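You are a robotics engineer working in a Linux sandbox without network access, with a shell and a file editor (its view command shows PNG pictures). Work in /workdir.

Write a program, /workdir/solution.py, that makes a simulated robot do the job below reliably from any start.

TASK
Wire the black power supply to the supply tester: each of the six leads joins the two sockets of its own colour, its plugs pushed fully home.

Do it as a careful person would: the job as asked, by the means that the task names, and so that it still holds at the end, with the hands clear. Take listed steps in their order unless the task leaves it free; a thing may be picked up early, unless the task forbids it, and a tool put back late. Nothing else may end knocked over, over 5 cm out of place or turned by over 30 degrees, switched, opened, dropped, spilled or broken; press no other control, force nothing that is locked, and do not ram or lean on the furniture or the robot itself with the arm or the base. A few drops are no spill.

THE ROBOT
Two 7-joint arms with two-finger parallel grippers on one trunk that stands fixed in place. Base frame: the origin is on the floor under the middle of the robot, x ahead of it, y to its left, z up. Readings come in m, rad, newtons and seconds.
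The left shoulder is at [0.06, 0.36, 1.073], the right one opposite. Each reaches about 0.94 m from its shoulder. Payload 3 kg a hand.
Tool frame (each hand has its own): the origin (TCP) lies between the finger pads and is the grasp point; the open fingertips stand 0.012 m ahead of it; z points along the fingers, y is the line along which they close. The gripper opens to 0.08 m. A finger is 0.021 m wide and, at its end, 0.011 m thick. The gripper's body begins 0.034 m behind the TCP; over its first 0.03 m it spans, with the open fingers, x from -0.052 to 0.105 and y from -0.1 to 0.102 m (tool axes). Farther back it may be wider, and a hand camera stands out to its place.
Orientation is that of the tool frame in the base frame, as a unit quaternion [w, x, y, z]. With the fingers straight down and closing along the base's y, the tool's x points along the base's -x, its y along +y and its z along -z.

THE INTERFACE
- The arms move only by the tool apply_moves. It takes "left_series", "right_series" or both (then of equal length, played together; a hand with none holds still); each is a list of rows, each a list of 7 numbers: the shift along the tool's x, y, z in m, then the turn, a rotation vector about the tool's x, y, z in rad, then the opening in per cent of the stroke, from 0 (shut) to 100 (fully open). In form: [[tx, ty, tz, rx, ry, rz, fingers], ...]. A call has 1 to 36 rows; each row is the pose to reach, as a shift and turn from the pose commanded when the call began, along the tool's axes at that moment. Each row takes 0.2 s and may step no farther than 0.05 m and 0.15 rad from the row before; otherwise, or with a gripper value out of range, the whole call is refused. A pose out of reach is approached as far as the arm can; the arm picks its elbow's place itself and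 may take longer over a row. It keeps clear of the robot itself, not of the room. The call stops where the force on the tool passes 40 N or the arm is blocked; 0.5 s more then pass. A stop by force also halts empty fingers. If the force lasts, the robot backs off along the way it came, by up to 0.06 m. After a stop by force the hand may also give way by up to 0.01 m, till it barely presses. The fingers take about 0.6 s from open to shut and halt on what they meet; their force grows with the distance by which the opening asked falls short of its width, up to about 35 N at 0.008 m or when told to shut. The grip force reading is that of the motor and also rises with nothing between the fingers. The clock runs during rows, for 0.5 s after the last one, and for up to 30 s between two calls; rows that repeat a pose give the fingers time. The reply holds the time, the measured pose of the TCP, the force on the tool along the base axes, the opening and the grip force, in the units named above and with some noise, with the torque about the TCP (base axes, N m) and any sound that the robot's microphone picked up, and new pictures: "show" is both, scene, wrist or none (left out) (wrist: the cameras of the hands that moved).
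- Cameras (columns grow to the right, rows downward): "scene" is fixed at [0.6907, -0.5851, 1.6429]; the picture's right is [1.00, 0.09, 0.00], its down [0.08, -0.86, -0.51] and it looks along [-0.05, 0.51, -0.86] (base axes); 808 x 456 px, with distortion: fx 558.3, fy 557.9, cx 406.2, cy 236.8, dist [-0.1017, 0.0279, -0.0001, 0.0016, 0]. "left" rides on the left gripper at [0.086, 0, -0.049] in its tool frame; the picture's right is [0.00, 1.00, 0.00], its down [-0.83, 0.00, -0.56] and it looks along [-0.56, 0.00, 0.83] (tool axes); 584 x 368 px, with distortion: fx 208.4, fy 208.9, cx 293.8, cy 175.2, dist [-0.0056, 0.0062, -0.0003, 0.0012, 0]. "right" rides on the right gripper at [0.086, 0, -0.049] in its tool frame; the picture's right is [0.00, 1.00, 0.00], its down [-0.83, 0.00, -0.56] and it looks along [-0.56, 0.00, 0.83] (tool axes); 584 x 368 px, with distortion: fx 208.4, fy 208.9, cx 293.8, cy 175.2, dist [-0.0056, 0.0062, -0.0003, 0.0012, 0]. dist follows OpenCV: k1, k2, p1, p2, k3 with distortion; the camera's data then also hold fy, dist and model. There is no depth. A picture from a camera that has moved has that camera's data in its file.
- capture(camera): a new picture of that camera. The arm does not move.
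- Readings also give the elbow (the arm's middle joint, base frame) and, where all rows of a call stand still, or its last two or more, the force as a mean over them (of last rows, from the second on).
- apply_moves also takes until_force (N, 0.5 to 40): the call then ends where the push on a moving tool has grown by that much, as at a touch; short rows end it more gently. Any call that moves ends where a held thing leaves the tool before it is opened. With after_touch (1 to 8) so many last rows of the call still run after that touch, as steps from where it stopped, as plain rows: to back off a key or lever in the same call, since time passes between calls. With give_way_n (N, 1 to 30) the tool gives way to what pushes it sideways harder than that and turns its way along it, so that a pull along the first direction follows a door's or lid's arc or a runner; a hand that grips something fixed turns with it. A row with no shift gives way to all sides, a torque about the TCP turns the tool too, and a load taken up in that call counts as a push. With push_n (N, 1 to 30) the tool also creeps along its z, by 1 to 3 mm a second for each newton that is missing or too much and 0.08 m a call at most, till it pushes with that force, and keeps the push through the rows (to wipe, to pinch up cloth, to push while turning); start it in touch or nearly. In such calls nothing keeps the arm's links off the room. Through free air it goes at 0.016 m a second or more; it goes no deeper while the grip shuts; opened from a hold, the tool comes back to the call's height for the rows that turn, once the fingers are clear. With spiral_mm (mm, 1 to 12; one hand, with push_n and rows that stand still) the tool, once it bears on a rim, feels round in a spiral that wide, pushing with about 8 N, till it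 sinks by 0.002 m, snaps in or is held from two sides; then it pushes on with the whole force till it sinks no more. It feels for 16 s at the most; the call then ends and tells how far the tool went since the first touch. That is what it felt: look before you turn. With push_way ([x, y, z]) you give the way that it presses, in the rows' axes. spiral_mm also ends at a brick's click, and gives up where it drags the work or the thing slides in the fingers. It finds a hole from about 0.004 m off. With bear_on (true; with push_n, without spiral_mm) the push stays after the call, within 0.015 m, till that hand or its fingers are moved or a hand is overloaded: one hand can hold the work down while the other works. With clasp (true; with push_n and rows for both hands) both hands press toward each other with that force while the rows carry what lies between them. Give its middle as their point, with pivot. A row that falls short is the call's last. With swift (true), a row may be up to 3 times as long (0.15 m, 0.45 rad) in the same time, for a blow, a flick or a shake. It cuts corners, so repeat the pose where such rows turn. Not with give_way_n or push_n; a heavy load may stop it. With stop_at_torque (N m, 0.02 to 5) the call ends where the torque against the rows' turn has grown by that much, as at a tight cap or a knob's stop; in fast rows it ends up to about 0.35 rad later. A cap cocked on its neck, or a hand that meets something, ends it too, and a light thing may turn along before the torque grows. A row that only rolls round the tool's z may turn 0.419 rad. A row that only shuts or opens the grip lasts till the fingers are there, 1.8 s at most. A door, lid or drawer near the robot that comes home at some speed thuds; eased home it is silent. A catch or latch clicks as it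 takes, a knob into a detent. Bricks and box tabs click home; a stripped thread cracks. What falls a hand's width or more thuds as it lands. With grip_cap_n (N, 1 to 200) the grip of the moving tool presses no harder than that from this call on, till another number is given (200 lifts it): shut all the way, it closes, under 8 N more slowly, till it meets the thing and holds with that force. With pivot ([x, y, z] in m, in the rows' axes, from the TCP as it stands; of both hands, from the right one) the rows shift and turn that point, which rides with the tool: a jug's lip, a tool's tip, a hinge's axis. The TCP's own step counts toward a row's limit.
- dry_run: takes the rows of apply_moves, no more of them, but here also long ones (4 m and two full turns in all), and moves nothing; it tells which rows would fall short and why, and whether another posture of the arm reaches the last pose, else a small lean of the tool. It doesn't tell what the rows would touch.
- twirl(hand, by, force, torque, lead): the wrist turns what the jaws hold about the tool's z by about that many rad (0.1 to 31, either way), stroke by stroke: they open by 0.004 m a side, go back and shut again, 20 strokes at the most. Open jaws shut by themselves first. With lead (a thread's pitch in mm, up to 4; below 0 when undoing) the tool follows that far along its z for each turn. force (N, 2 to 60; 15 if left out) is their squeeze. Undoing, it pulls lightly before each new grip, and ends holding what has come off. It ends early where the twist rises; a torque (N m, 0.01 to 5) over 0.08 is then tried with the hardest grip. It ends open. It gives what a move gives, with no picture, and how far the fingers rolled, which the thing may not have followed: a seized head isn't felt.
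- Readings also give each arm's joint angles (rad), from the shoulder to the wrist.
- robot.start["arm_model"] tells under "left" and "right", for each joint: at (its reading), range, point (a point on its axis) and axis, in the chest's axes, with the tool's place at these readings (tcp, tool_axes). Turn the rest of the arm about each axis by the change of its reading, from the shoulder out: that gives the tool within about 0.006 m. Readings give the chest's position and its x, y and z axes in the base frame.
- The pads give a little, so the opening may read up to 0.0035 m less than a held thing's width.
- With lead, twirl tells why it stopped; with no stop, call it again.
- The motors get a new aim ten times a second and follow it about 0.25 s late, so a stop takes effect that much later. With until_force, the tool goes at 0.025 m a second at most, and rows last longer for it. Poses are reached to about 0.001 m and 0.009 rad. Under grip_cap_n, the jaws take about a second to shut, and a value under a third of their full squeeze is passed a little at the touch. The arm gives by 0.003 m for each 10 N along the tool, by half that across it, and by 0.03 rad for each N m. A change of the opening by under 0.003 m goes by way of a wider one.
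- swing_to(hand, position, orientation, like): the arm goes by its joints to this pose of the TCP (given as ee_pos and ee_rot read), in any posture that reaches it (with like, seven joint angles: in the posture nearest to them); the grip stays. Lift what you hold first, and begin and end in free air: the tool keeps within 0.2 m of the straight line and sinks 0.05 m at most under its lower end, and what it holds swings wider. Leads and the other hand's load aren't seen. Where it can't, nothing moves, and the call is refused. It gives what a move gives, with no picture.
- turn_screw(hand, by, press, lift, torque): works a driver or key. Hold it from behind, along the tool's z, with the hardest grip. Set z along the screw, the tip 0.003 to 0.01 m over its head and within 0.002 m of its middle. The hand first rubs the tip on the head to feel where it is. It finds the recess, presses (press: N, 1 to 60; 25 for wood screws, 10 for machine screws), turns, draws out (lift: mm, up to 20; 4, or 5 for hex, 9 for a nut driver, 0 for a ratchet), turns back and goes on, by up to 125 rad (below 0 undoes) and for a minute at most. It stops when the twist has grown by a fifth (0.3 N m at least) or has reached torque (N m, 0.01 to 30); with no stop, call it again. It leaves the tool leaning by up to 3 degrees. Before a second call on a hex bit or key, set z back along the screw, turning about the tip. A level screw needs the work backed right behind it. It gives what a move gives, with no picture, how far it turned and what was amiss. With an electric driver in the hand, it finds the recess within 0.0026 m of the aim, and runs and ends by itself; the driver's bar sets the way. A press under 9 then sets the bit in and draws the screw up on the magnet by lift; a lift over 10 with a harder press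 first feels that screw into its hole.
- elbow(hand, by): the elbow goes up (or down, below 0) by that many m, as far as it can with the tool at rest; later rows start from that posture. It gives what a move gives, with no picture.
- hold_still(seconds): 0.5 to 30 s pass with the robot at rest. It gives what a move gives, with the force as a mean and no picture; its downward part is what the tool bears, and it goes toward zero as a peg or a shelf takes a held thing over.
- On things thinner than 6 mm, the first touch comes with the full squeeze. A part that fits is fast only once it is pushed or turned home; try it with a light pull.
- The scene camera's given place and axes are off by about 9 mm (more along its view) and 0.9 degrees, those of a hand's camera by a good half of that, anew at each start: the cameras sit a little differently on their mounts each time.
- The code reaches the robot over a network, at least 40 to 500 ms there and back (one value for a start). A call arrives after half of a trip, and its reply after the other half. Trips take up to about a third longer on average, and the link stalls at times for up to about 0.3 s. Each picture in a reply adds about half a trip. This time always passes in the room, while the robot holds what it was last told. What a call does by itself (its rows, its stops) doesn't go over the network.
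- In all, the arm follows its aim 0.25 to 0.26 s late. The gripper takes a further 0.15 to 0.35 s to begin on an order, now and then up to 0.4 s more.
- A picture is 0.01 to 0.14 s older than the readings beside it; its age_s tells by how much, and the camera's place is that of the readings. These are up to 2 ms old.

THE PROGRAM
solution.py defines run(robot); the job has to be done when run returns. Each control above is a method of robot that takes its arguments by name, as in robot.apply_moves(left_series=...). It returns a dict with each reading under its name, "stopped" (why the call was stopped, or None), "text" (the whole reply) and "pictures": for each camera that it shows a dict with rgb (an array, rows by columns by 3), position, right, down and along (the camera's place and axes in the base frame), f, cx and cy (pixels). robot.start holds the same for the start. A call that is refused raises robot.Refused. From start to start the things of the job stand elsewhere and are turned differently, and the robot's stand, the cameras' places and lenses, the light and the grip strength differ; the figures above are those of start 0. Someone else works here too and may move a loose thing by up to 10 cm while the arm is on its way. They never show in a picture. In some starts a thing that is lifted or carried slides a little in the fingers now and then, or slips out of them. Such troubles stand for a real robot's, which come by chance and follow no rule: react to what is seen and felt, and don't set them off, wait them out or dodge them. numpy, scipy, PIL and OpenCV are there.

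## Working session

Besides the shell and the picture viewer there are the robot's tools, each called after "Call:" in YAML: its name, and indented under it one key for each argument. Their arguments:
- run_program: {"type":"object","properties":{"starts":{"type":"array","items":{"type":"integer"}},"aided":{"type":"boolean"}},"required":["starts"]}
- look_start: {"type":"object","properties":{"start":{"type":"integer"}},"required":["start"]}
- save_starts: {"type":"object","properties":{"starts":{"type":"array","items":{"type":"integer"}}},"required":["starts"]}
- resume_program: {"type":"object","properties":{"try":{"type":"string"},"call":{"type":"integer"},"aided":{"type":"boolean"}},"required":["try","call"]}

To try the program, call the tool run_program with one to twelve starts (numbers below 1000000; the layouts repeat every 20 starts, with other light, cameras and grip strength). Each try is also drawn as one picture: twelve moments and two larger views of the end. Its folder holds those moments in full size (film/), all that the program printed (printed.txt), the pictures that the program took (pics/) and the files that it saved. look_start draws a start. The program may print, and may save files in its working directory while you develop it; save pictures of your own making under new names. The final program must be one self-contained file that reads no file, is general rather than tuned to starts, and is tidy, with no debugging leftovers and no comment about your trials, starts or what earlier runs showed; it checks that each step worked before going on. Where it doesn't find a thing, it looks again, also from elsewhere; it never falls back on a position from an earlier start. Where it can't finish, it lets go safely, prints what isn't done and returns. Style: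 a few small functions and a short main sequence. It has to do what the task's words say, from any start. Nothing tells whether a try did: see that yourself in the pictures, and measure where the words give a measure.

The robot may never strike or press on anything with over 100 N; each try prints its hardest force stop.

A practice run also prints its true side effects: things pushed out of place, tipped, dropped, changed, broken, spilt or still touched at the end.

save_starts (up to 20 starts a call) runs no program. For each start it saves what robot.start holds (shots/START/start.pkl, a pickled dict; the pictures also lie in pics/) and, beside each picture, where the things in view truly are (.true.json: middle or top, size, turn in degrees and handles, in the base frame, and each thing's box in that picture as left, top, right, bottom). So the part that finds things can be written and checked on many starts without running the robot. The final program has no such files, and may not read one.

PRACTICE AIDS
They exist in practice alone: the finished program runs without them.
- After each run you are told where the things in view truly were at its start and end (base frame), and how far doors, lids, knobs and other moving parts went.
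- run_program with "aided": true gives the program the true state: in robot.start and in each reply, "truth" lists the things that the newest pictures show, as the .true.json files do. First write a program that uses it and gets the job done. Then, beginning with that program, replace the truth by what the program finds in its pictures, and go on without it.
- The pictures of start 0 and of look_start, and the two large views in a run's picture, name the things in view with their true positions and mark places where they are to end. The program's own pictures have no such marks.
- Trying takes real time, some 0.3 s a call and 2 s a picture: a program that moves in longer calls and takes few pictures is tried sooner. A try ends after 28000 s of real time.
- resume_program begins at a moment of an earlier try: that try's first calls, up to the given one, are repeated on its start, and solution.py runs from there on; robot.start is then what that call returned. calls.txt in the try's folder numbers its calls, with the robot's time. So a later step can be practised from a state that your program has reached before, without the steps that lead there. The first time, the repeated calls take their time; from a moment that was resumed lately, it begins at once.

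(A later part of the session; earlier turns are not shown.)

```bash
cd /workdir; cat src/a_head.py src/b_arm.py src/c_view.py src/d_panel.py
```

```text
"""Wire the power supply to the supply tester with six colour-coded leads.

Poses are 4x4 matrices in the base frame. A plug, a socket and a panel have x pointing the way a
plug goes in, y to the left and z up; a plug's origin is the front of its body, so a plug that is
home has the pose of its socket. The hand holds a plug by its sides, leaning back with its camera
ahead, which keeps the palm off the panel and the camera above the device.
"""
import collections
import itertools

import cv2
import numpy as np
from scipy import fft, ndimage
from scipy.optimize import least_squares
from scipy.spatial import cKDTree
from scipy.spatial.transform import Rotation

COLOURS = ("white", "blue", "green", "yellow", "purple", "red")  # the supply's lower row first
HUES = dict(blue=220, green=135, red=2, yellow=48, purple=272)
MAT_TINT = np.array([0.83, 1.0, 0.95])
BARE, HIDDEN = -1, -2
BENCH_HEIGHT = 0.74  # nominal; measured from the sockets

WIDTH = dict(white=0.045, blue=0.016, green=0.016, red=0.023, yellow=0.020, purple=0.023)
NOSE_HEIGHT = dict(white=0.0085, blue=0.0085, green=0.0085, red=0.006, yellow=0.0085, purple=0.006)
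CABLE = dict(white=0.006, blue=0.004, green=0.004, red=0.004, yellow=0.004, purple=0.004)
BODY, NOSE, FAN, THICK = 0.024, 0.009, 0.012, 0.015
PLUG, LEAD, STEP = NOSE + BODY + FAN, 0.495, 0.008  # lengths of a plug, a whole lead and a step along it
SHORT = 12  # steps from a plug's nose within which its cable is stiff enough to carry it
FRAME_RIM, FRAME_HEIGHT = 0.005, 0.023

# Depth, width and height of each device, and its sockets as (y, z) on the panel.
DEVICES = dict(
    supply=dict(size=(0.14, 0.148, 0.085), sockets=dict(
        white=(0.045, 0.0255), blue=(-0.0115, 0.0255), green=(-0.0525, 0.0255),
        yellow=(0.048, 0.0655), red=(0.0, 0.0655), purple=(-0.048, 0.0655))),
    tester=dict(size=(0.16, 0.286, 0.108), sockets=dict(
        white=(0.1125, 0.0355), blue=(0.0555, 0.0355), yellow=(0.0135, 0.0355),
        red=(-0.0285, 0.0355), green=(-0.0705, 0.0355), purple=(-0.1125, 0.0355))))
TRAY_HEIGHT, WALL = 0.04, 0.17  # the wall's least distance behind the panels

# The palm, the camera and the housing opposite it, each as its ranges of x, y and z in the tool frame.
HAND = np.array([[(-0.0315, 0.0315), (-0.103, 0.103), (-0.11, -0.034)],
                 [(0.078, 0.105), (-0.022, 0.022), (-0.09, -0.034)],
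                 [(-0.052, -0.031), (-0.025, 0.025), (-0.08, -0.034)]])
FINGER_HALF, FINGER_THICK, FINGER_TIP = 0.0105, 0.0145, 0.012
FINGER_ROOM = FINGER_THICK + 0.002  # the gap that a finger needs, as the pictures measure it
CARRY, SAFE = 0.11, 0.15  # heights of the tool over the bench
TOUR = ((-0.12, 0.06), (-0.19, 0.14), (-0.27, 0.03), (-0.22, -0.13), (-0.14, -0.08))  # viewpoints (x, y)


class Setback(Exception):
    """A step did not work out; the caller looks again and retries."""


# ---------------------------------------------------------------- geometry

def pose(position=(0, 0, 0), turn=(0, 0, 0)):
    matrix = np.eye(4)
    matrix[:3, :3] = Rotation.from_rotvec(turn).as_matrix()
    matrix[:3, 3] = position
    return matrix


def shift(x=0.0, y=0.0, z=0.0):
    return pose((x, y, z))


def level(position, heading):
    return pose(position, (0, 0, heading))


def heading_of(matrix):
    return np.arctan2(matrix[1, 0], matrix[0, 0])


def vector_of(matrix):
    return np.r_[matrix[:3, 3], Rotation.from_matrix(matrix[:3, :3]).as_rotvec()]


def nudged(matrix, step):
    return matrix @ pose(step[:3], step[3:6])


def raised(matrix, height):
    return shift(z=max(0.0, height - matrix[2, 3])) @ matrix


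def distance(a, b):
    return np.linalg.norm(a[:3, 3] - b[:3, 3])


def between(a, b):
    return np.linalg.inv(a) @ b


def carry(matrix, points):
    return np.asarray(points, float) @ matrix[:3, :3].T + matrix[:3, 3]


def seen_from(matrix, points):
    return carry(np.linalg.inv(matrix), points)


def grid(*axes):
    return np.array(list(itertools.product(*axes)), float)


def lean(tilt):
    """The tool pointing down with its camera ahead, leaning back by tilt (degrees)."""
    return pose(turn=Rotation.from_euler("YX", (-tilt, 180), degrees=True).as_rotvec())


def path(start, end, stride, turn):
    """Evenly spaced poses after start, up to end, at most stride (m) and turn (rad) apart."""
    step = vector_of(between(start, end))
    count = max(1, int(np.ceil(max(np.linalg.norm(step[:3]) / stride, np.linalg.norm(step[3:]) / turn))))
    return [nudged(start, step * k / count) for k in range(1, count + 1)]


# ---------------------------------------------------------------- arms

class Chain:
    """Kinematics of one arm, solved for many poses at once."""

    def __init__(self, start, side):
        model, chest = start["arm_model"][side], np.array(start["chest position"])
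        self.zero, self.limits = np.array(model["at"]), np.array(model["range"])
        self.points, self.axes = np.array(model["point"]) + chest, np.array(model["axis"])
        self.tip, self.tool = np.array(model["tcp"]) + chest, np.array(model["tool_axes"]).T

    def forward(self, joints):
        """Tool position and axes, and the points and axes of the joints, for rows of angles."""
        turn, offset = np.tile(np.eye(3), (len(joints), 1, 1)), np.zeros((len(joints), 3))
        points, axes = [], []
        for point, axis, angle in zip(self.points, self.axes, (joints - self.zero).T):
            points.append(turn @ point + offset)
            axes.append(turn @ axis)
            turn = turn @ Rotation.from_rotvec(np.outer(angle, axis)).as_matrix()
            offset = points[-1] - turn @ point
        return turn @ self.tip + offset, turn @ self.tool, np.stack(points, 1), np.stack(axes, 1)

    def solve(self, goals, joints, rounds=40):
        """Joint angles for each goal, and the room (rad) they leave; below 0 if out of reach."""
        low, high = self.limits.T
        for k in range(rounds):
            tip, tool, points, axes = self.forward(joints)
            twist = Rotation.from_matrix(goals[:, :3, :3] @ tool.transpose(0, 2, 1)).as_rotvec()
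            error = np.c_[goals[:, :3, 3] - tip, 0.3 * twist]
            columns = np.concatenate([np.cross(axes, tip[:, None] - points), 0.3 * axes], 2)
            jacobian = columns.transpose(0, 2, 1)
            inverse = columns @ np.linalg.inv(jacobian @ columns + 1e-4 * np.eye(6))
            ease = 0.2 * (np.exp((low - joints) / 0.25) - np.exp((joints - high) / 0.25))
            ease[:, 2] -= 0.04 * joints[:, 2]
            ease *= k < rounds - 5
            step = ease + (inverse @ (error[..., None] - jacobian @ ease[..., None]))[..., 0]
            step /= np.maximum(1, np.abs(step).max(1, keepdims=True) / 0.3)
            joints = np.clip(joints + step, low, high)
        room = np.minimum(joints - low, high - joints).min(1)
        room = np.minimum(room, joints[:, 3] - 0.5)
        room = np.minimum(room, 1.4 - np.abs(joints[:, 2]))
        return joints, np.where(np.linalg.norm(error, axis=1) < 0.001, room, -1.0)

    def postures(self, goals):
        """Solutions for each goal from each way of twisting the wrist: (goals, ways, ...)."""
        seeds = np.array([[0, 0.7, 0, 1.8, roll, 0.7, spin] for roll, spin in
                          ((-1, -1), (1, -1), (-1, -2.9), (1, 1.4))])
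        joints, room = self.solve(np.repeat(goals, len(seeds), 0), np.tile(seeds, (len(goals), 1)))
        return joints.reshape(len(goals), -1, 7), room.reshape(len(goals), -1)

    def follow(self, joints, poses):
        """Where rows of angles end up along a chain of poses, and the least room on the way."""
        least = np.full(len(joints), np.inf)
        for start, end in zip(poses, poses[1:]):
            for goal in path(start, end, 0.1, 0.3):
                joints, room = self.solve(np.tile(goal, (len(joints), 1, 1)), joints, 12)
                least = np.minimum(least, room)
        return joints, least


class Arm:
    """One arm with its gripper and camera."""

    def __init__(self, robot, side):
        self.robot, self.side, self.reply = robot, side, robot.start
        self.chain = Chain(robot.start, side)
        self.aim, self.opening = self.pose, 0.08
        self.mount = np.zeros(6)
        self.calibrated = False

    def reading(self, name):
        return np.array(self.reply[f"{self.side}_{name}"], float)

    @property
    def pose(self):
        turn = Rotation.from_quat(np.roll(self.reading("ee_rot"), -1))
        return pose(self.reading("ee_pos"), turn.as_rotvec())

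    def rows(self, poses):
        fingers = float(np.clip(self.opening / 0.0008, 0, 100))
        return {f"{self.side}_series": [[*vector_of(between(self.aim, p)).tolist(), fingers] for p in poses]}

    def move(self, *goals, stride=0.045, rest=0, **options):
        """Go through the goals in straight lines; tells whether the last one was commanded."""
        poses = []
        for start, end in zip((self.aim,) + goals, goals):
            poses += path(start, end, stride, min(0.14, 5 * stride + 0.02))
        poses += poses[-1:] * rest
        for first in range(0, len(poses), 36):
            part = poses[first:first + 36]
            self.reply = self.robot.apply_moves(**self.rows(part), **options)
            if self.reply["stopped"] or "push_n" in options:
                self.aim = self.pose
                return False
            self.aim = part[-1]
        return True

    def go(self, *goals, **options):
        if not self.move(*goals, **options):
            raise Setback(f"the {self.side} arm was stopped: {self.reply['stopped']}")

    def settle(self, goal, tolerance=0.0004):
        """Trim away what the joints' friction leaves between the tool and its goal."""
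        for _ in range(3):
            error = between(self.pose, goal)
            if np.linalg.norm(error[:3, 3]) < tolerance or np.linalg.norm(error[:3, 3]) > 0.008:
                break
            self.go(self.aim @ error, rest=1)

    def grip(self, opening):
        self.opening = opening
        self.move(self.aim, rest=2)
        return float(self.reading("width"))

    def swing(self, goal, joints):
        turn = np.roll(Rotation.from_matrix(goal[:3, :3]).as_quat(), 1)
        try:
            self.reply = self.robot.swing_to(hand=self.side, position=goal[:3, 3].tolist(),
                                             orientation=turn.tolist(), like=joints.tolist())
        except self.robot.Refused as refusal:
            raise Setback(f"the {self.side} arm cannot swing there: {refusal}")
        self.aim = self.pose if self.reply["stopped"] else goal

    def look(self, *goals, **options):
        """Go through the goals, come to rest and take a picture."""
        if goals:
            self.go(*goals, **options)
        self.go(self.aim, show="wrist")
        return View(self.reply["pictures"][self.side], self.mount, self.pose, self.reading("width"))


# ---------------------------------------------------------------- pictures

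def sample(image, pixels, outside=0):
    maps = np.asarray(pixels, np.float32).reshape(-1, np.shape(pixels)[-2], 2)
    mode = cv2.INTER_LINEAR if image.dtype == np.float32 else cv2.INTER_NEAREST
    values = cv2.remap(image, maps, None, mode, borderValue=outside)
    return values.reshape(np.shape(pixels)[:-1] + image.shape[2:])


def paint(image, outlines, value=1):
    """Fill the convex hull of each set of pixel positions."""
    for points in outlines:
        hull = cv2.convexHull(np.round(np.clip(points, -3000, 3000) * 16).astype(np.int32))
        cv2.fillConvexPoly(image, hull, value, shift=4)
    return image


def grown(mask, radius):
    size = 2 * int(round(radius)) + 1
    return cv2.dilate(mask.astype(np.uint8), cv2.getStructuringElement(cv2.MORPH_ELLIPSE, (size, size))) > 0


def finger_parts(width):
    """Convex pieces of the two fingers, in the tool frame."""
    parts = []
    for side in (1, -1):
        tip = grid((-FINGER_HALF, FINGER_HALF), side * (width / 2 + np.array([0, FINGER_THICK])), (-0.011, FINGER_TIP))
        knee = grid((-FINGER_HALF, FINGER_HALF), side * (width / 2 + np.array([0.003, 0.027])), (-0.045, -0.024))
        parts += [tip, np.r_[tip[tip[:, 2] < 0], knee]]
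    return parts


class View:
    """A picture with its camera, and a label for each pixel: a lead's colour, BARE or HIDDEN."""

    def __init__(self, picture, mount=np.zeros(6), tool=None, width=0.08):
        self.picture, self.mount, self.tool, self.width = picture, mount, tool, float(width)
        axes = Rotation.from_matrix(np.column_stack([picture[k] for k in ("right", "down", "along")]))
        self.nominal = pose(picture["position"], axes.as_rotvec())
        self.matrix = np.array([[picture["f"], 0, picture["cx"]], [0, picture["fy"], picture["cy"]], [0, 0, 1]])
        self.classify()

    @property
    def camera(self):
        return nudged(self.nominal, self.mount)

    def project(self, points, mount=None):
        camera = self.camera if mount is None else nudged(self.nominal, mount)
        local = (np.asarray(points, float) - camera[:3, 3]) @ camera[:3, :3]
        x, y = (np.clip(local[..., k] / np.maximum(local[..., 2], 1e-4), -2.5, 2.5) for k in (0, 1))
        k1, k2, p1, p2, k3 = self.picture["dist"]
        r = x * x + y * y
        scale = 1 + r * (k1 + r * (k2 + r * k3))
        bent = np.stack([x * scale + 2 * p1 * x * y + p2 * (r + 2 * x * x),
                         y * scale + 2 * p2 * x * y + p1 * (r + 2 * y * y)], -1)
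        return bent * self.matrix.diagonal()[:2] + self.matrix[:2, 2]

    def ground(self, pixels, height):
        """Where the rays through the pixels meet a level plane."""
        flat = cv2.undistortPoints(np.asarray(pixels, float).reshape(-1, 1, 2), self.matrix,
                                   np.array(self.picture["dist"], float)).reshape(-1, 2)
        camera = self.camera
        rays = np.c_[flat, np.ones(len(flat))] @ camera[:3, :3].T
        return camera[:3, 3] + rays * (height - camera[2, 3]) / np.minimum(rays[:, 2:], -1e-3)

    def rectified(self, image, corner, cell, shape):
        """An image's values on a grid of cells in the x-y plane of a pose: rows along x, columns along y."""
        plane = between(self.camera, corner)[:3, (1, 0, 3)] * (cell, cell, 1)
        maps = cv2.initUndistortRectifyMap(self.matrix, np.array(self.picture["dist"], float),
                                           np.linalg.inv(plane), np.eye(3), shape[::-1], cv2.CV_32FC1)
        return cv2.remap(image, *maps, cv2.INTER_NEAREST, borderValue=HIDDEN)

    def scale(self, point):
        """Pixels per metre at a point."""
        return self.matrix[0, 0] / max(0.02, between(self.camera, pose(point))[2, 3])

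    def gripper_mask(self):
        mask = np.zeros(self.picture["rgb"].shape[:2], np.uint8)
        if self.tool is not None:
            parts = finger_parts(self.width) + finger_parts(self.width + 0.006)
            paint(mask, [self.project(carry(self.tool, part)) for part in parts])
            mask[int(self.project(carry(self.tool, (0.018, 0, -0.036)))[1]) - 3:] = 1
        return mask > 0

    def classify(self):
        """Balance the colours on the grey-green mat, then label the pixels by hue."""
        rgb = cv2.GaussianBlur(self.picture["rgb"].astype(np.float32), (0, 0), 0.6) + 1
        hidden = self.gripper_mask()
        hue, saturation, value = cv2.split(cv2.cvtColor(rgb, cv2.COLOR_RGB2HSV))
        redness = rgb[..., 0] / rgb[..., 1]
        dull = (saturation < 0.3) & (value > 50) & ~hidden & (rgb[..., 2] < 1.08 * rgb[..., 1])
        floor = np.percentile(redness[dull], 8) if dull.any() else 1
        mat = dull & (redness < floor + 0.05)
        self.rgb = rgb / (np.median(rgb[mat], 0) / MAT_TINT if mat.any() else 128).astype(np.float32)
        hue, saturation, value = cv2.split(cv2.cvtColor(self.rgb, cv2.COLOR_RGB2HSV))
        neutral = (self.rgb[..., 0] > 0.915 * self.rgb[..., 1]) & (saturation < 0.25) & (value > 0.6)
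        self.labels = np.full(hue.shape, BARE, np.int16)
        self.labels[grown(~grown(~neutral, 1), 1)] = COLOURS.index("white")
        for colour, middle in HUES.items():
            near = np.abs((hue - middle + 180) % 360 - 180) < (16 if colour in ("red", "yellow") else 26)
            self.labels[near & (saturation > 0.38) & (value > 0.25)] = COLOURS.index(colour)
        self.labels[hidden] = HIDDEN
        self.mat = (np.abs(hue - 160) < 45) & (saturation > 0.1) & (saturation < 0.3) & (value > 0.5) & ~hidden

    def over_mat(self, margin):
        """The pixels within the mat's outline, widened by about margin (m)."""
        solid = np.argwhere(~grown(~self.mat, 4))[:, ::-1]
        outline = paint(np.zeros(self.mat.shape, np.uint8), [solid] if len(solid) else [])
        return grown(outline, 2 + 800 * margin)

    def mask(self, colour):
        return self.labels == COLOURS.index(colour)

    def edges(self, colour, points, outward, reach):
        """Where a colour ends along each outward direction (px from the point), and if it does."""
        steps = np.arange(-reach - 2, reach + 2.25, 0.5)
        pixels = points[:, None] + steps[:, None] * outward[:, None]
        labels = sample(self.labels, pixels, HIDDEN)
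        inside = (labels == COLOURS.index(colour)).astype(float)
        count = len(steps) - 8
        drop = sum(inside[:, k:k + count] - inside[:, 8 - k:8 - k + count] for k in range(4)) / 4
        best = np.argmax(drop - 0.25 * np.abs(steps[4:-4]) / reach, 1)
        window = best[:, None] + np.arange(9)
        rgb = np.take_along_axis(sample(self.rgb, pixels), window[..., None], 1)
        contrast = rgb[:, :2].mean(1) - rgb[:, -2:].mean(1)
        fall = np.maximum(-np.diff(np.einsum("nkc,nc->nk", rgb, contrast), axis=1), 1e-9) ** 2
        offset = (fall * (steps[window[:, 1:]] - 0.25)).sum(1) / fall.sum(1)
        seen = (np.take_along_axis(labels, window, 1) != HIDDEN).all(1)
        return offset, seen & (drop[np.arange(len(best)), best] > 0.7), seen


class Outline:
    """Model points on a colour's border, matched to the edges that a picture shows there."""

    def __init__(self, view, colour, placed, points, outward, reach):
        self.view, pixels = view, view.project(carry(placed, points))
        offset, found, seen = view.edges(colour, pixels, outward, reach)
        self.points, self.outward, self.seen = points[found], outward[found], seen.sum()
        self.targets = (pixels + offset[:, None] * outward)[found]

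    def misfit(self, placed, mount=None):
        return ((self.targets - self.view.project(carry(placed, self.points), mount)) * self.outward).sum(1)


def fit(residuals, spread, firm=lambda step: ()):
    """Parameters, expected within spread of zero, that minimise the residuals (px) robustly, the firm ones plainly."""
    def cost(x):
        r = residuals(x * spread)
        return np.r_[np.sign(r) * np.sqrt(np.log1p((r / 0.5) ** 2)), x, firm(x * spread)]
    return least_squares(cost, np.zeros(len(spread)), method="lm", diff_step=1e-4, max_nfev=30 * len(spread)).x * spread


def normals(view, points, along, middle):
    """Unit directions in the picture across edges through the points, away from middle."""
    pixels = view.project(points)
    tangent = view.project(points + 0.001 * along) - pixels
    across = tangent[:, ::-1] * (1, -1) / (np.linalg.norm(tangent, axis=1, keepdims=True) + 1e-9)
    return across * np.sign(((pixels - view.project(middle)) * across).sum(1, keepdims=True))


# ---------------------------------------------------------------- sockets

def socket_on(device, colour):
    return shift(0, *DEVICES[device]["sockets"][colour])


def frame_points(device, colour, inset=0.0):
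    """Points round a socket's coloured frame in the panel's frame, with the edges' directions."""
    half = (WIDTH[colour] / 2 + FRAME_RIM - inset, FRAME_HEIGHT / 2 - inset)
    across = grid((0,), np.linspace(-0.8, 0.8, 6) * half[0], (half[1], -half[1]))
    upright = grid((0,), (half[0], -half[0]), np.linspace(-0.75, 0.75, 4) * half[1])
    along = np.repeat([(0, 1, 0), (0, 0, 1)], (len(across), len(upright)), 0)
    return carry(socket_on(device, colour), np.r_[across, upright]), along


def search_panel(view, device, height):
    """The best guess at a panel from blobs of its colours, and how well its frames match (0 to 1)."""
    spots = []
    for colour in HUES:
        _, _, stats, middles = cv2.connectedComponentsWithStats(view.mask(colour).astype(np.uint8))
        blobs = middles[1:][(stats[1:, 4] > 8) & (stats[1:, 4] < 5000)]
        y, z = DEVICES[device]["sockets"][colour]
        spots += [(*p[:2], y) for p in (view.ground(blobs, height + z) if len(blobs) else ())]
    if not spots:
        return None, 0.0
    turns = np.radians(np.arange(0, 360, 2.0))
    x, y, side = (np.repeat(column, len(turns)) for column in np.transpose(spots))
    turns = np.tile(turns, len(spots))
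    left = np.c_[-np.sin(turns), np.cos(turns), 0 * turns]
    origins = np.c_[x, y, 0 * x + height] - side[:, None] * left
    facing = np.cross(left, view.camera[:3, 3] - origins)[:, 2] > 0.02
    origins, left, turns = origins[facing], left[facing], turns[facing]
    score = np.zeros(len(turns))
    for colour in HUES:
        points = np.r_[frame_points(device, colour, 0.003)[0][::2], frame_points(device, colour, -0.008)[0][::3]]
        world = origins[:, None] + points[:, 1, None] * left[:, None] + points[:, 2, None] * (0, 0, 1)
        mask = cv2.GaussianBlur(view.mask(colour).astype(np.float32), (0, 0), 1)
        hits = np.concatenate([sample(mask, part) for part in np.array_split(view.project(world), 1 + len(turns) // 30000)])
        score += np.minimum(0.7, hits[:, :10].mean(1) - hits[:, 10:].mean(1)) / (0.7 * len(HUES))
    best = np.argmax(score)
    return level(origins[best], turns[best]), score[best]


def panel_outlines(view, device, panel, filled, reach):
    """The frames' borders in a picture; of a filled socket only the part above its plug."""
    outlines = []
    eye = between(panel, view.camera)[:3, 3]
    for colour, (y, z) in DEVICES[device]["sockets"].items():
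        sight = eye - (0, y, z)
        if -sight[0] < 0.22 * np.linalg.norm(sight):
            continue
        points, along = frame_points(device, colour)
        keep = points[:, 2] > (z + THICK / 2 if (device, colour) in filled else -1)
        outward = normals(view, carry(panel, points[keep]), along[keep] @ panel[:3, :3].T, carry(panel, (0, y, z)))
        outlines.append(Outline(view, colour, panel, points[keep], outward, reach))
    return outlines


def moved_panel(panel, step):
    return panel @ level((step[0], step[1], 0), step[2])


def fit_panel(view, device, panel, filled):
    """A panel's pose refined on one picture, and the number of border points that agree."""
    for reach in (6, 3, 2):
        outlines = panel_outlines(view, device, panel, filled, reach)
        if sum(len(o.points) for o in outlines) < 8:
            return panel, 0
        step = fit(lambda s: np.concatenate([o.misfit(moved_panel(panel, s)) - s[3] for o in outlines]),
                   np.array([0.005, 0.005, 0.01, 0.2]))
        panel = moved_panel(panel, step)
    return panel, sum(int((np.abs(o.misfit(panel)) < 0.8).sum()) for o in outlines)


def fingertips(views):
    """The two black fingertips and where the pictures show them; nothing unless both stand out alike."""
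    view, dark = views[0], np.max([view.rgb.mean(2) for view in views], 0) < 0.6
    tips = carry(view.tool, grid((0,), np.array([-1, 1]) * (view.width / 2 + 0.006), (0,)))
    _, _, stats, middles = cv2.connectedComponentsWithStats(np.uint8(grown(~grown(~dark, 3), 3)))
    gaps, blobs = cKDTree(middles).query(view.project(tips))
    clear = gaps.max() < 55 and np.ptp(stats[blobs, 4]) < 0.2 * stats[blobs, 4].max()
    return (tips, middles[blobs]) if clear else (tips[:0], middles[:0])


def fit_mount(views, panels, filled, free_height):
    """Adjust a hand camera's mount and both panels to all views; returns the panels and the error (px)."""
    mount, names = views[0].mount, list(panels)
    tips, pixels = fingertips(views)
    own = {(k, name): fit_panel(view, name, panels[name], filled)[0] for k, view in enumerate(views) for name in names}
    spread = np.r_[[0.005] * 3, [0.008] * 3, 0.003 if free_height else 1e-5, 0.2, [0.01, 0.01, 0.03] * len(names)]
    for reach in (4, 4, 2, 2):
        outlines = [(name, outline) for k, view in enumerate(views) for name in names
                    for outline in panel_outlines(view, name, own.pop((k, name), panels[name]), filled, reach)]

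        def placed(step):
            return {name: shift(z=step[6]) @ moved_panel(panels[name], step[8 + 3 * k:]) for k, name in enumerate(names)}

        def residuals(step):
            moved = placed(step)
            return np.concatenate([[]] + [o.misfit(moved[name], mount + step[:6]) - step[7] for name, o in outlines])

        step = fit(residuals, spread, lambda step: 4 * (views[0].project(tips, mount + step[:6]) - pixels)[:, 0].sum())
        errors = np.abs(residuals(step))
        panels = placed(step)
        mount += step[:6]
    return panels, np.median(errors) if len(errors) > 150 else np.inf
```

```bash
cd /workdir; cat src/e_plug.py src/f_bench.py src/g_crew.py
```

```text
# ---------------------------------------------------------------- plugs

def plug_parts(colour):
    """Corners of a plug's body, nose, fan of wires and first stretch of cable."""
    half, nose, cable = WIDTH[colour] / 2, NOSE_HEIGHT[colour] / 2, (-0.0025, 0.0025)
    fan = grid((-BODY,), (0.003 - half, half - 0.003), (-nose / 2, nose / 2))
    return [grid((-BODY, 0), (-half, half), (-THICK / 2, THICK / 2)),
            grid((0, NOSE), (0.002 - half, half - 0.002), (-nose, nose)),
            np.r_[fan, grid((-BODY - FAN,), cable, cable)],
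            grid((-BODY - FAN, -BODY - FAN - 0.014), cable, cable)]


def silhouette(view, colour, plug, parts=slice(None)):
    return paint(np.zeros(view.labels.shape, np.uint8),
                 [view.project(carry(plug, part)) for part in plug_parts(colour)[parts]]) > 0


class Matcher:
    """Compares the bench round a spot with a plug lying there at any heading, on a 1 mm grid."""

    SIZE, SLACK = 144, 24
    HEADINGS = np.radians(np.arange(0, 360, 5))

    def __init__(self, view, colour, spot):
        self.colour, self.spot = COLOURS.index(colour), spot
        x, y = np.meshgrid(*[(np.arange(self.SIZE) - self.SIZE // 2) / 1000] * 2)
        self.pixels = view.project(spot + np.dstack([x, y, 0 * x]))
        eye, parts, templates = view.camera[:3, 3] - spot, plug_parts(colour), []
        blank = np.zeros(x.shape, np.uint8)
        for heading in self.HEADINGS:
            placed = level((0, 0, 0), heading) @ shift(BODY / 2)
            flat = [(eye[:2] + (p[:, :2] - eye[:2]) * eye[2] / (eye[2] - p[:, 2:])) * 1000 + self.SIZE // 2
                    for p in (carry(placed, part) for part in parts)]
            inside, nose, cable = (paint(blank.copy(), shapes) for shapes in (flat, flat[1:2], flat[3:]))
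            surround = grown(inside, 3) & (inside == 0) & ~grown(cable, 4)
            inside += nose + cable
            templates.append((0.6 * inside / inside.sum(), 0.4 * surround / surround.sum()))
        self.spectra = np.conj(fft.rfft2(np.float32(templates)))

    def best(self, labels):
        """The score (1 is a perfect match) and the pose of the best match."""
        patch = sample(labels, self.pixels, HIDDEN)
        own = np.float32(patch == self.colour)
        evidence = fft.rfft2(np.float32([own - (patch == BARE), (patch != HIDDEN) - 2 * own]))
        scores = fft.irfft2((self.spectra * evidence).sum(1))
        offsets = np.arange(-self.SLACK, self.SLACK + 1)
        scores = scores[:, offsets][:, :, offsets]
        k, row, column = np.unravel_index(np.argmax(scores), scores.shape)
        middle = self.spot + np.array([offsets[column], offsets[row], 0]) / 1000
        return scores.max(), level(middle, self.HEADINGS[k]) @ shift(BODY / 2)


def find_plugs(view, colour, height, ignore, count):
    """Up to count plugs of a colour that lie on the bench, as (score, pose), outside the ignored pixels."""
    labels = np.where(ignore, HIDDEN, view.labels).astype(np.int16)
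    own = np.float32(labels == COLOURS.index(colour))
    size = view.scale((*view.camera[:2, 3], height)) * min(WIDTH[colour], 0.03)
    blobs = cv2.GaussianBlur(own, (0, 0), 0.3 * size)
    blobs -= 0.7 * cv2.GaussianBlur(np.float32(view.mask(colour)), (0, 0), 1.2 * size)
    matchers, found = [], []
    while len(matchers) < count + 3 and blobs.max() > 0.22:
        at = cv2.minMaxLoc(blobs)[3]
        cv2.circle(blobs, at, int(size), 0, -1)
        matchers.append(Matcher(view, colour, view.ground([at], height + THICK / 2)[0]))
    while matchers and len(found) < count:
        score, plug = max((matcher.best(labels) for matcher in matchers), key=lambda match: match[0])
        if score < 0.5:
            break
        found.append((score, plug))
        labels[grown(silhouette(view, colour, plug), 1)] = HIDDEN
    return found


def plug_outline(view, colour, plug, others, reach):
    """The border of a plug's body and nose, where no other part of that colour adjoins it."""
    parts, points, outward = plug_parts(colour), [], []
    for k, corners in enumerate(parts[:2]):
        rest = others | silhouette(view, colour, plug, slice(1 - k, 2 - k)) | silhouette(view, colour, plug, slice(2, 4))
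        hull = corners[cv2.convexHull(view.project(carry(plug, corners)).astype(np.float32), returnPoints=False)[:, 0]]
        for a, b in zip(hull, np.roll(hull, 1, 0)):
            length = np.linalg.norm(b - a)
            edge = a + np.arange(0.0012, length - 0.001, 0.0012)[:, None] * (b - a) / length
            across = normals(view, carry(plug, edge), plug[:3, :3] @ (b - a) / length, carry(plug, corners.mean(0)))
            clear = sample(rest.astype(np.uint8), view.project(carry(plug, edge)) + 2 * across) == 0
            points.append(edge[clear])
            outward.append(across[clear])
    return Outline(view, colour, plug, np.concatenate(points), np.concatenate(outward), reach)


def fit_plug(view, colour, plug, spread, others=False, reaches=(5, 3, 2)):
    """A plug's pose refined on its border, and the share of the border that agrees."""
    step = np.zeros(6)
    for reach in reaches:
        outline = plug_outline(view, colour, nudged(plug, step), others, reach)
        if len(outline.points) < 12:
            return plug, 0.0
        step = fit(lambda s: outline.misfit(nudged(plug, s)), np.array(spread))
    return nudged(plug, step), (np.abs(outline.misfit(nudged(plug, step))) < 1).sum() / max(outline.seen, 25)


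# ---------------------------------------------------------------- the bench

def box_mask(view, boxes):
    corners = grid((-0.5, 0.5), (-0.5, 0.5), (0, 1))
    shapes = [view.project(carry(foot, corners * size)) for foot, size in boxes]
    return grown(paint(np.zeros(view.labels.shape, np.uint8), shapes), 2)


class Bench:
    """What is known of the devices, the scrap tray and the plugs that are home."""

    SKIN = np.concatenate([grid(*(np.linspace(*ends, count) for ends, count in zip(box, counts)))
                           for box, counts in zip(HAND, ((5, 21, 2), (4, 4, 2), (3, 4, 2)))])

    def __init__(self, tester):
        self.panels, self.filled, self.tray = dict(tester=tester), set(), []

    @property
    def frame(self):
        return self.panels["tester"]

    @property
    def height(self):
        return self.frame[2, 3]

    def local(self, matrix):
        return between(self.frame, matrix)

    def socket(self, device, colour):
        return self.panels[device] @ socket_on(device, colour)

    def missing(self, colour):
        return [device for device in DEVICES if (device, colour) not in self.filled]

    def seated(self, colour):
        return [self.socket(device, colour) for device in DEVICES if (device, colour) in self.filled]

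    def cases(self):
        """The devices and the tray, each as the pose of its foot and its size."""
        sizes = [DEVICES[name]["size"] for name in self.panels]
        return [(panel @ shift(size[0] / 2), size) for panel, size in zip(self.panels.values(), sizes)] + self.tray

    def clearance(self, tool, opening):
        """How far the hand is from the cases, the seated plugs, the wall and the unseen back of the bench."""
        points, boxes = carry(tool, np.concatenate([self.SKIN] + finger_parts(opening))), self.cases()
        for device, colour in self.filled:
            y, z = DEVICES[device]["sockets"][colour]
            boxes.append((self.panels[device] @ shift(-BODY / 2, y), (BODY, WIDTH[colour], z + THICK / 2)))
        x, y, _ = seen_from(self.frame, points).T
        gaps = [(np.abs(seen_from(foot, points)) - np.multiply(size, (0.5, 0.5, 1))).max(1).min() for foot, size in boxes]
        return min(*gaps, (np.where(y < -0.26, 0.04, WALL) - x).min())

    def track(self, view, device):
        """Follow a device that may have been pushed; tells whether the picture shows its panel."""
        panel, count = fit_panel(view, device, self.panels[device], self.filled)
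        if count < 30:
            guess, score = search_panel(view, device, self.height)
            if score > 0.45:
                panel, count = max((panel, count), fit_panel(view, device, guess, self.filled), key=lambda match: match[1])
        note("track", device, count, vector_of(between(self.panels[device], panel))[[0, 1, 5]])
        if count >= 16:
            self.panels[device] = panel
        return count >= 16

    def find_tray(self, view):
        """The tray is the one red thing that is far broader than a plug."""
        radius = 0.022 * view.scale(self.frame[:3, 3])
        broad = grown(~grown(~grown(view.mask("red"), 3), radius + 3), radius) & view.over_mat(0.05)
        spots = carry(self.frame, grid(np.arange(-0.3, 0.1, 0.004), np.arange(-0.5, 0.5, 0.004), (0,)))
        hits = [sample(broad.astype(np.uint8), view.project(spots + (0, 0, z))) > 0 for z in (0.005, TRAY_HEIGHT)]
        if np.all(hits, 0).sum() > 100:
            middle, size, turn = cv2.minAreaRect(np.float32(spots[np.all(hits, 0), :2]))
            if not self.tray or np.prod(size) > 0.8 * np.prod(self.tray[0][1][:2]):
                self.tray = [(level((*middle, self.height), np.radians(turn)), (*np.add(size, 0.008), TRAY_HEIGHT))]

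    def evidence(self, view):
        """A picture's labels, HIDDEN wherever they tell nothing of the leads."""
        faces = [(panel, np.multiply(DEVICES[name]["size"], (0, 0.98, 0.8))) for name, panel in self.panels.items()]
        vague = (view.labels == BARE) & (grown(view.labels >= 0, 1) | box_mask(view, self.cases()))
        vague |= view.mask("white") & ~view.over_mat(0) & ~box_mask(view, faces)
        vague |= view.mask("red") & grown(box_mask(view, self.tray), 4)
        return np.where(vague, HIDDEN, view.labels).astype(np.int16)

    def loose_plugs(self, view, colour):
        """The plugs of a colour that a picture shows lying on the bench."""
        ignore = box_mask(view, self.cases()) | ~view.over_mat(0.0 if colour == "white" else 0.03)
        for socket in self.seated(colour):
            ignore |= grown(silhouette(view, colour, socket, slice(0, 3)), 2)
        found, plugs = find_plugs(view, colour, self.height, ignore, len(self.missing(colour))), []
        for k, (score, plug) in enumerate(found):
            twin = silhouette(view, colour, found[1 - k][1]) if len(found) > 1 else False
            plug, share = fit_plug(view, colour, plug, (0.003, 0.003, 0.0005, 0.03, 0.05, 0.1), twin)
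            note("plug", colour, score, share, vector_of(self.local(plug)), truth_error(colour, plug))
            if score + share > 1.05:
                plugs.append(level((*plug[:2, 3], self.height + THICK / 2), heading_of(plug)))
        return plugs

    def check_seated(self, views):
        """Strike off every plug whose place before its socket most pictures show to be bare."""
        for device, colour in sorted(self.filled):
            top = grid(np.linspace(0.003 - BODY, -0.008, 5), np.linspace(-0.3, 0.3, 5) * WIDTH[colour], (THICK / 2,))
            top = carry(self.socket(device, colour), top)
            labels = np.array([sample(view.labels, view.project(top), HIDDEN) for view in views])
            if (labels == BARE).sum() > max(len(top), (labels == COLOURS.index(colour)).sum()):
                print(f"The {colour} plug has come out of the {device}.")
                note("GONE", device, colour)
                self.filled.remove((device, colour))


# ---------------------------------------------------------------- the leads in space

End = collections.namedtuple("End", "colour device plug trail")  # plug is None unless it is seen lying flat


def pressed(tool, points, box):
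    """How far a box of the hand, coming straight down to the tool's pose, would push each point down."""
    depths = (np.transpose(box)[:, None] - seen_from(tool, points)) / (1e-9 - tool[2, :3])
    enter, leave = depths.min(0).max(1), depths.max(0).min(1)
    return np.where(leave > enter, leave, 0.0)


class Scene:
    """The leads as coloured points, carved out of several pictures, and the extent of the mat."""

    CELL, SHAPE, CORNER = 0.002, (250, 420), (-0.36, -0.42)

    def __init__(self, bench, views):
        self.bench, self.views, self.corner = bench, views, bench.frame @ shift(*self.CORNER)
        mat = (self.layer([np.int16(view.mat) for view in views], 0) > 0).sum(0) >= 3
        mat = grown(paint(np.zeros(self.SHAPE, np.uint8), [np.argwhere(~grown(~mat, 4))[:, ::-1]]), 4)
        self.inland = cv2.distanceTransform(np.uint8(mat), cv2.DIST_L2, 3) * self.CELL
        self.left_edge = np.flatnonzero(mat.any(0)).max() + 8
        images = [bench.evidence(view) for view in views]
        self.floor = self.layer(images, THICK / 2)[..., :self.left_edge]
        self.hull, colours = self.carve(images)
        best = self.likeliest(self.hull, colours, images)
        self.points, self.colours = self.hull[best], colours[best]
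        self.solid = self.bulky()

    def carve(self, images):
        """All points outside the devices that enough pictures show in one colour, and those colours."""
        found = []
        for z in np.arange(0, 0.12, self.CELL):
            votes = self.layer(images, z)[..., :self.left_edge]
            cells = np.argwhere((votes >= 0).sum(0) >= 3)
            votes = votes[:, cells[:, 0], cells[:, 1]]
            counts = (votes == np.arange(len(COLOURS))[:, None, None]).sum(1)
            keep = counts.max(0) >= 3 + (votes == BARE).sum(0)
            found.append(np.c_[cells * self.CELL, np.full(len(cells), z), counts.argmax(0)][keep])
        found = np.concatenate(found)
        points = carry(self.corner, found[:, :3])
        solid = np.any([(np.abs(seen_from(foot, points)) < np.multiply(size, (0.5, 0.5, 1)) + (0.008, 0.006, 0)).all(1)
                        for foot, size in self.bench.cases()[:len(DEVICES)]], 0)
        return points[~solid], found[~solid, 3].astype(int)

    def likeliest(self, points, colours, images):
        """Which points are, in two pictures at least, the best explanation of their pixel."""
        spots, score = [view.project(points) for view in self.views], 0
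        for view, image, pixels in zip(self.views, images, spots):
            unknown = 0.5 * (~grown(image == BARE, 1) | (view.labels == HIDDEN))
            cores = np.float32([np.where(image == k, 1.0, unknown) for k in range(len(COLOURS))])
            cores = ndimage.gaussian_filter(cores, (0, 1.2, 1.2))
            score += ndimage.map_coordinates(cores, (colours, *pixels.T[::-1]), order=1, cval=0.5) / len(images)
        score -= 5 * np.abs(points[:, 2] - self.bench.height - 0.008)
        wins = 0
        for image, pixels in zip(images, spots):
            at = tuple(np.clip(np.rint(pixels).astype(int), 0, np.array(image.shape[::-1]) - 1).T[::-1])
            own, best = image[at] == colours, np.zeros(image.shape, np.float32)
            np.maximum.at(best, at, score * own)
            wins += own & (score > cv2.dilate(best, np.ones((2, 2)))[at] - 0.01)
        return wins >= 2

    def layer(self, images, z):
        return np.array([view.rectified(image, self.corner @ shift(z=z), self.CELL, self.SHAPE)
                         for view, image in zip(self.views, images)])

    def cells(self, points):
        """The rows and columns of the cells under points."""
        cells = np.rint(seen_from(self.corner, points)[..., :2] / self.CELL).astype(int)
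        return tuple(np.clip(cells[..., k], 0, self.SHAPE[k] - 1) for k in (0, 1))

    def relief(self, points):
        """A map of how high the given points stand over the bench; below 0 where there are none."""
        heights = np.full(self.SHAPE, -1, np.float32)
        np.maximum.at(heights, self.cells(points), points[:, 2] - self.bench.height)
        return cv2.dilate(heights, np.ones((3, 3)))

    def own(self, colour):
        return self.colours == COLOURS.index(colour)

    def whereabouts(self, colour):
        """Roughly how far left of the tester's middle a lead lies, even if only one picture shows it."""
        rows, columns = np.nonzero((self.floor == COLOURS.index(colour)).any(0))
        columns = columns[rows * self.CELL + self.CORNER[0] < -0.02]
        return np.median(columns) * self.CELL + self.CORNER[1] if len(columns) > 50 else 0.0

    def plugs(self, colour):
        """The plugs of a colour that lie flat on the bench."""
        points, plugs = self.points[self.own(colour)], []
        body = grid(np.linspace(0.002 - BODY, -0.002, 6), np.linspace(-0.4, 0.4, 5) * WIDTH[colour], (-0.004, 0, 0.004))
        for view in sorted(self.views, key=lambda view: distance(view.camera, pose(points.mean(0)))):
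            for plug in self.bench.loose_plugs(view, colour):
                solid = (cKDTree(self.hull).query(carry(plug, body))[0] < 0.002).mean()
                note("  solid", solid)
                if solid > 0.75 and all(distance(plug, other) > 0.012 for other in plugs) and len(self.trace(colour, plug)) > 9:
                    plugs.append(plug)
            if len(plugs) >= len(self.bench.missing(colour)):
                break
        return plugs[:len(self.bench.missing(colour))]

    def trace(self, colour, start):
        """Points STEP apart along a lead, from the nose of a plug for as far as it can be followed."""
        points = self.points[self.own(colour)]
        trail = list(carry(start, grid(NOSE - np.arange(0, PLUG, STEP), (0,), (0,))))
        tree, spot, way = cKDTree(points), trail[-1], -start[:3, 0]
        bends = grid(*[np.linspace(-0.8, 0.8, 9)] * 3)
        while len(trail) * STEP < LEAD:
            ways = way + bends - np.outer(bends @ way, way)
            ways /= np.linalg.norm(ways, axis=1, keepdims=True)
            gaps = tree.query(spot + np.arange(0.006, 0.03, 0.005)[:, None, None] * ways, distance_upper_bound=0.01)[0]
            evidence = np.exp(-(gaps / 0.003) ** 2).mean(0) - 0.5 * (1 - ways @ way)
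            if evidence.max() < 0.15:
                break
            way = ways[np.argmax(evidence)]
            spot = spot + STEP * way
            offsets = points[tree.query_ball_point(spot, 0.006)] - spot
            if len(offsets):
                spot = spot + (offsets - np.outer(offsets @ way, way)).mean(0)
            trail.append(spot)
        return np.array(trail)

    def ends(self, colour):
        """The loose ends of a lead, each with the device that is on its side."""
        bench, points = self.bench, self.points[self.own(colour)]
        if len(points) < 100:
            raise Setback(f"the {colour} lead is nowhere to be seen")
        plugs, missing = self.plugs(colour), bench.missing(colour)
        ends = [(plug, self.trace(colour, plug)) for plug in plugs]
        if len(plugs) < len(missing):
            starts = plugs + bench.seated(colour)
            trails = [self.trace(colour, start) for start in starts]
            trails = [np.pad(trail, ((0, int(LEAD / STEP) + 1 - len(trail)), (0, 0)), "edge") for trail in trails]
            if not starts:
                bend = points[np.argsort(seen_from(self.corner, points)[:, 0])[:60]].mean(0)
                starts = [level(bend, heading_of(self.corner) + turn) @ shift(PLUG - NOSE) for turn in (-1.9, 1.9)]
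                trails = [self.trace(colour, start)[int(PLUG / STEP):] for start in starts]
            ends += [(None, trail[::-1]) for trail in trails]
        ahead = sum(trail[0] - trail[min(20, len(trail) - 1)] for _, trail in ends) + 0.02 * bench.frame[:3, 0]
        ends.sort(key=lambda end: np.cross(end[1][:14].mean(0), ahead)[2])
        return [End(colour, device, *end) for device, end in zip(missing, ends)]

    def covered(self, end):
        """For each point of a loose end, whether another lead passes over it."""
        above = self.relief(self.points[~self.own(end.colour)])[self.cells(end.trail)]
        return above > end.trail[:, 2] - self.bench.height + 0.005

    def bulky(self):
        """Which points belong to something broader than a cable."""
        bulky = np.zeros(len(self.points), bool)
        for own in map(self.own, COLOURS):
            broad = grown(~grown(self.relief(self.points[own]) < 0.007, 3), 4)
            bulky[own] = broad[self.cells(self.points[own])]
        return bulky

    def leeway(self, tool, chosen):
        """How far to either side of the tool's middle the fingers can come down before they meet the chosen points."""
        points = self.points[chosen & (np.abs(self.points[:, :2] - tool[:2, 3]).max(1) < 0.08)]
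        met = pressed(tool, points, ((-0.012, 0.012), (-0.06, 0.06), (-0.034, FINGER_TIP + 0.006))) > 0
        sides = seen_from(tool, points[met])[:, 1]
        return np.array([np.sort(np.r_[side[side > 0], [0.06] * 4])[3] for side in (sides, -sides)])

    def crushes(self, tool, wanted):
        """Whether the palm would press a cable further down than it can give."""
        near = np.abs(self.points[:, :2] - tool[:2, 3]).max(1) < 0.12
        points = self.points[near & ~wanted & (self.points[:, 2] > self.bench.height + 0.008)]
        x, _, z = seen_from(self.bench.frame, points).T
        give = np.clip(z - 0.014, 0.003, np.clip(-0.4 * x - 0.012, 0.006, 0.025))
        return ((np.max([pressed(tool, points, box) for box in HAND], 0) > give) & (x < -0.03)).sum() > 6

# ---------------------------------------------------------------- two arms at one bench

class Crew:
    """Both arms; one works over the bench while the other waits by its shoulder."""

    LOOKOUTS = ((0.45, 0.0, 0.0), (0.45, -0.3, 1.2), (0.45, -0.3, -1.2), (0.35, -0.1, 2.4))
    SIGHTS = ((-0.16, 0.05, 0.13, -22, 45), (-0.16, -0.05, 0.13, 22, 45), (-0.15, 0.0, 0.10, 0, 55),
              (-0.21, 0.05, 0.16, 0, 40), (-0.17, 0.0, 0.22, 0, 25))

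    def __init__(self, robot):
        self.arms = [Arm(robot, side) for side in ("left", "right")]
        self.active = None
        pictures = robot.start["pictures"]
        views = [View(pictures[arm.side], arm.mount, arm.pose) for arm in self.arms[::-1]]
        self.bench = Bench(self.find_tester(views + [View(pictures["scene"])]))

    def find_tester(self, views):
        """A first idea of where the tester stands, from the given pictures or else from further ones."""
        arm = self.arms[1]
        more = (arm.look(level((x, y, 1.2), turn) @ pose(turn=(0, np.pi, 0))) for x, y, turn in self.LOOKOUTS)
        for view in itertools.chain(views, more):
            panel, score = search_panel(view, "tester", BENCH_HEIGHT)
            if score > 0.7:
                return panel
        raise Setback("the tester is nowhere to be seen")

    def aloft(self, tool):
        """The tool drawn up and away from the wall, where the arm can swing."""
        back = min(0.0, -0.12 - self.bench.local(tool)[0, 3])
        return pose(back * self.bench.frame[:3, 0]) @ raised(tool, self.bench.height + 0.22)

    def route(self, start, goal):
        if distance(start, goal) < 0.001:
            return [goal]
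        return [raised(tool, self.bench.height + SAFE) for tool in (start, goal)] + [goal]

    def plan(self, poses, arms=None):
        """The arm that best follows a chain of poses, and the posture it must swing to first, if any."""
        options = []
        for arm in sorted(arms or self.arms, key=lambda arm: arm is not self.active):
            entry = self.aloft(poses[0])
            starts, room = (part[0] for part in arm.chain.postures(entry[None]))
            joints, least = arm.chain.follow(starts, [entry, poses[0]])
            ways = list(zip(starts, joints, np.minimum(room, least), [0.1 * (arm is self.active)] * len(starts)))
            if arm is self.active:
                joints, least = arm.chain.follow(arm.reading("joint angles")[None], [arm.aim] + self.route(arm.aim, poses[0]))
                ways.append((None, joints[0], least[0], 0.2))
            ways = [way for way in ways if way[2] > 0.02]
            ahead = arm.chain.follow(np.array([way[1] for way in ways]), poses)[1] if ways else []
            options += [(min(room, least, 0.3) + bonus, arm, start)
                        for (start, _, room, bonus), least in zip(ways, ahead) if least > 0.02]
            if options and max(option[0] for option in options) > 0.3:
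                break
        return max(options, key=lambda option: option[0])[1:] if options else None

    def reachable(self, tools):
        """For each pose, whether some arm reaches it with room to spare."""
        if not tools:
            return []
        return np.max([arm.chain.postures(np.array(tools))[1].max(1) for arm in self.arms], 0) > 0.08

    def withdraw(self):
        """Lift the working hand clear of the leads."""
        if self.active:
            self.active.move(raised(self.active.aim, self.bench.height + SAFE))
            self.active.opening = 0.08

    def park(self, arm):
        postures = np.array([[turn, -0.8, 0, 2.35, 0, 1.55, -0.8] for turn in np.arange(-0.6, 1.3, 0.1)])
        tips, tools = arm.chain.forward(postures)[:2]
        k = np.argmax(carry(np.linalg.inv(self.bench.frame), tips)[:, 0] < -0.04)
        arm.move(raised(arm.aim, self.bench.height + SAFE), self.aloft(arm.aim))
        arm.swing(pose(tips[k], Rotation.from_matrix(tools[k]).as_rotvec()), postures[k])

    def travel(self, arm, start, goal):
        """Take an arm to a goal, by way of a swing to the start posture if there is one."""
        if arm is not self.active:
            self.park(self.arms[arm is self.arms[0]])
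            self.active = arm
        if start is not None:
            arm.move(raised(arm.aim, self.bench.height + SAFE), self.aloft(arm.aim))
            arm.swing(self.aloft(goal), start)
        arm.go(*self.route(arm.aim, goal))
        note("travel", arm.side, start is not None, distance(arm.pose, goal), arm.reading("joint angles").round(1))
        if distance(arm.pose, goal) > 0.01:
            raise Setback(f"the {arm.side} arm fell short of its goal")

    def approach(self, poses):
        """Bring a suitable arm, its camera measured, to the first pose of a chain; None if none can follow it."""
        plan = self.plan(poses)
        if plan and not plan[0].calibrated:
            self.calibrate(plan[0])
            plan = self.plan(poses)
        if plan:
            self.travel(*plan, poses[0])
            return plan[0]

    def calibrate(self, arm):
        """Look at the panels from several sides to learn how the hand's camera sits."""
        bench, views = self.bench, []
        middle = np.clip(bench.local(pose(arm.chain.points[0]))[1, 3] - 0.45, 0.07, 0.17)
        for x, y, z, turn, tilt in self.SIGHTS:
            goal = bench.frame @ level((x, middle + y, z), np.radians(turn)) @ lean(tilt)
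            plan = self.plan([goal], [arm])
            if plan:
                self.travel(*plan, goal)
                views.append(arm.look())
        if len(views) < 2:
            raise Setback(f"the {arm.side} arm cannot get a look at the panels")
        for device in DEVICES:
            panel, score = max((search_panel(view, device, bench.height) for view in views), key=lambda match: match[1])
            if score > 0.7 or device not in bench.panels and score > 0.4:
                bench.panels[device] = panel
        if len(bench.panels) < len(DEVICES):
            raise Setback("the supply is nowhere to be seen")
        panels, error = fit_mount(views, bench.panels, bench.filled, not any(a.calibrated for a in self.arms))
        note("mount", arm.side, len(views), arm.mount, error, [vector_of(p)[[0, 1, 2, 5]].round(4) for p in panels.values()])
        if error > 0.34:
            arm.mount[:] = 0
            raise Setback(f"the {arm.side} camera's pictures of the panels do not agree")
        bench.panels, arm.calibrated = panels, True
```

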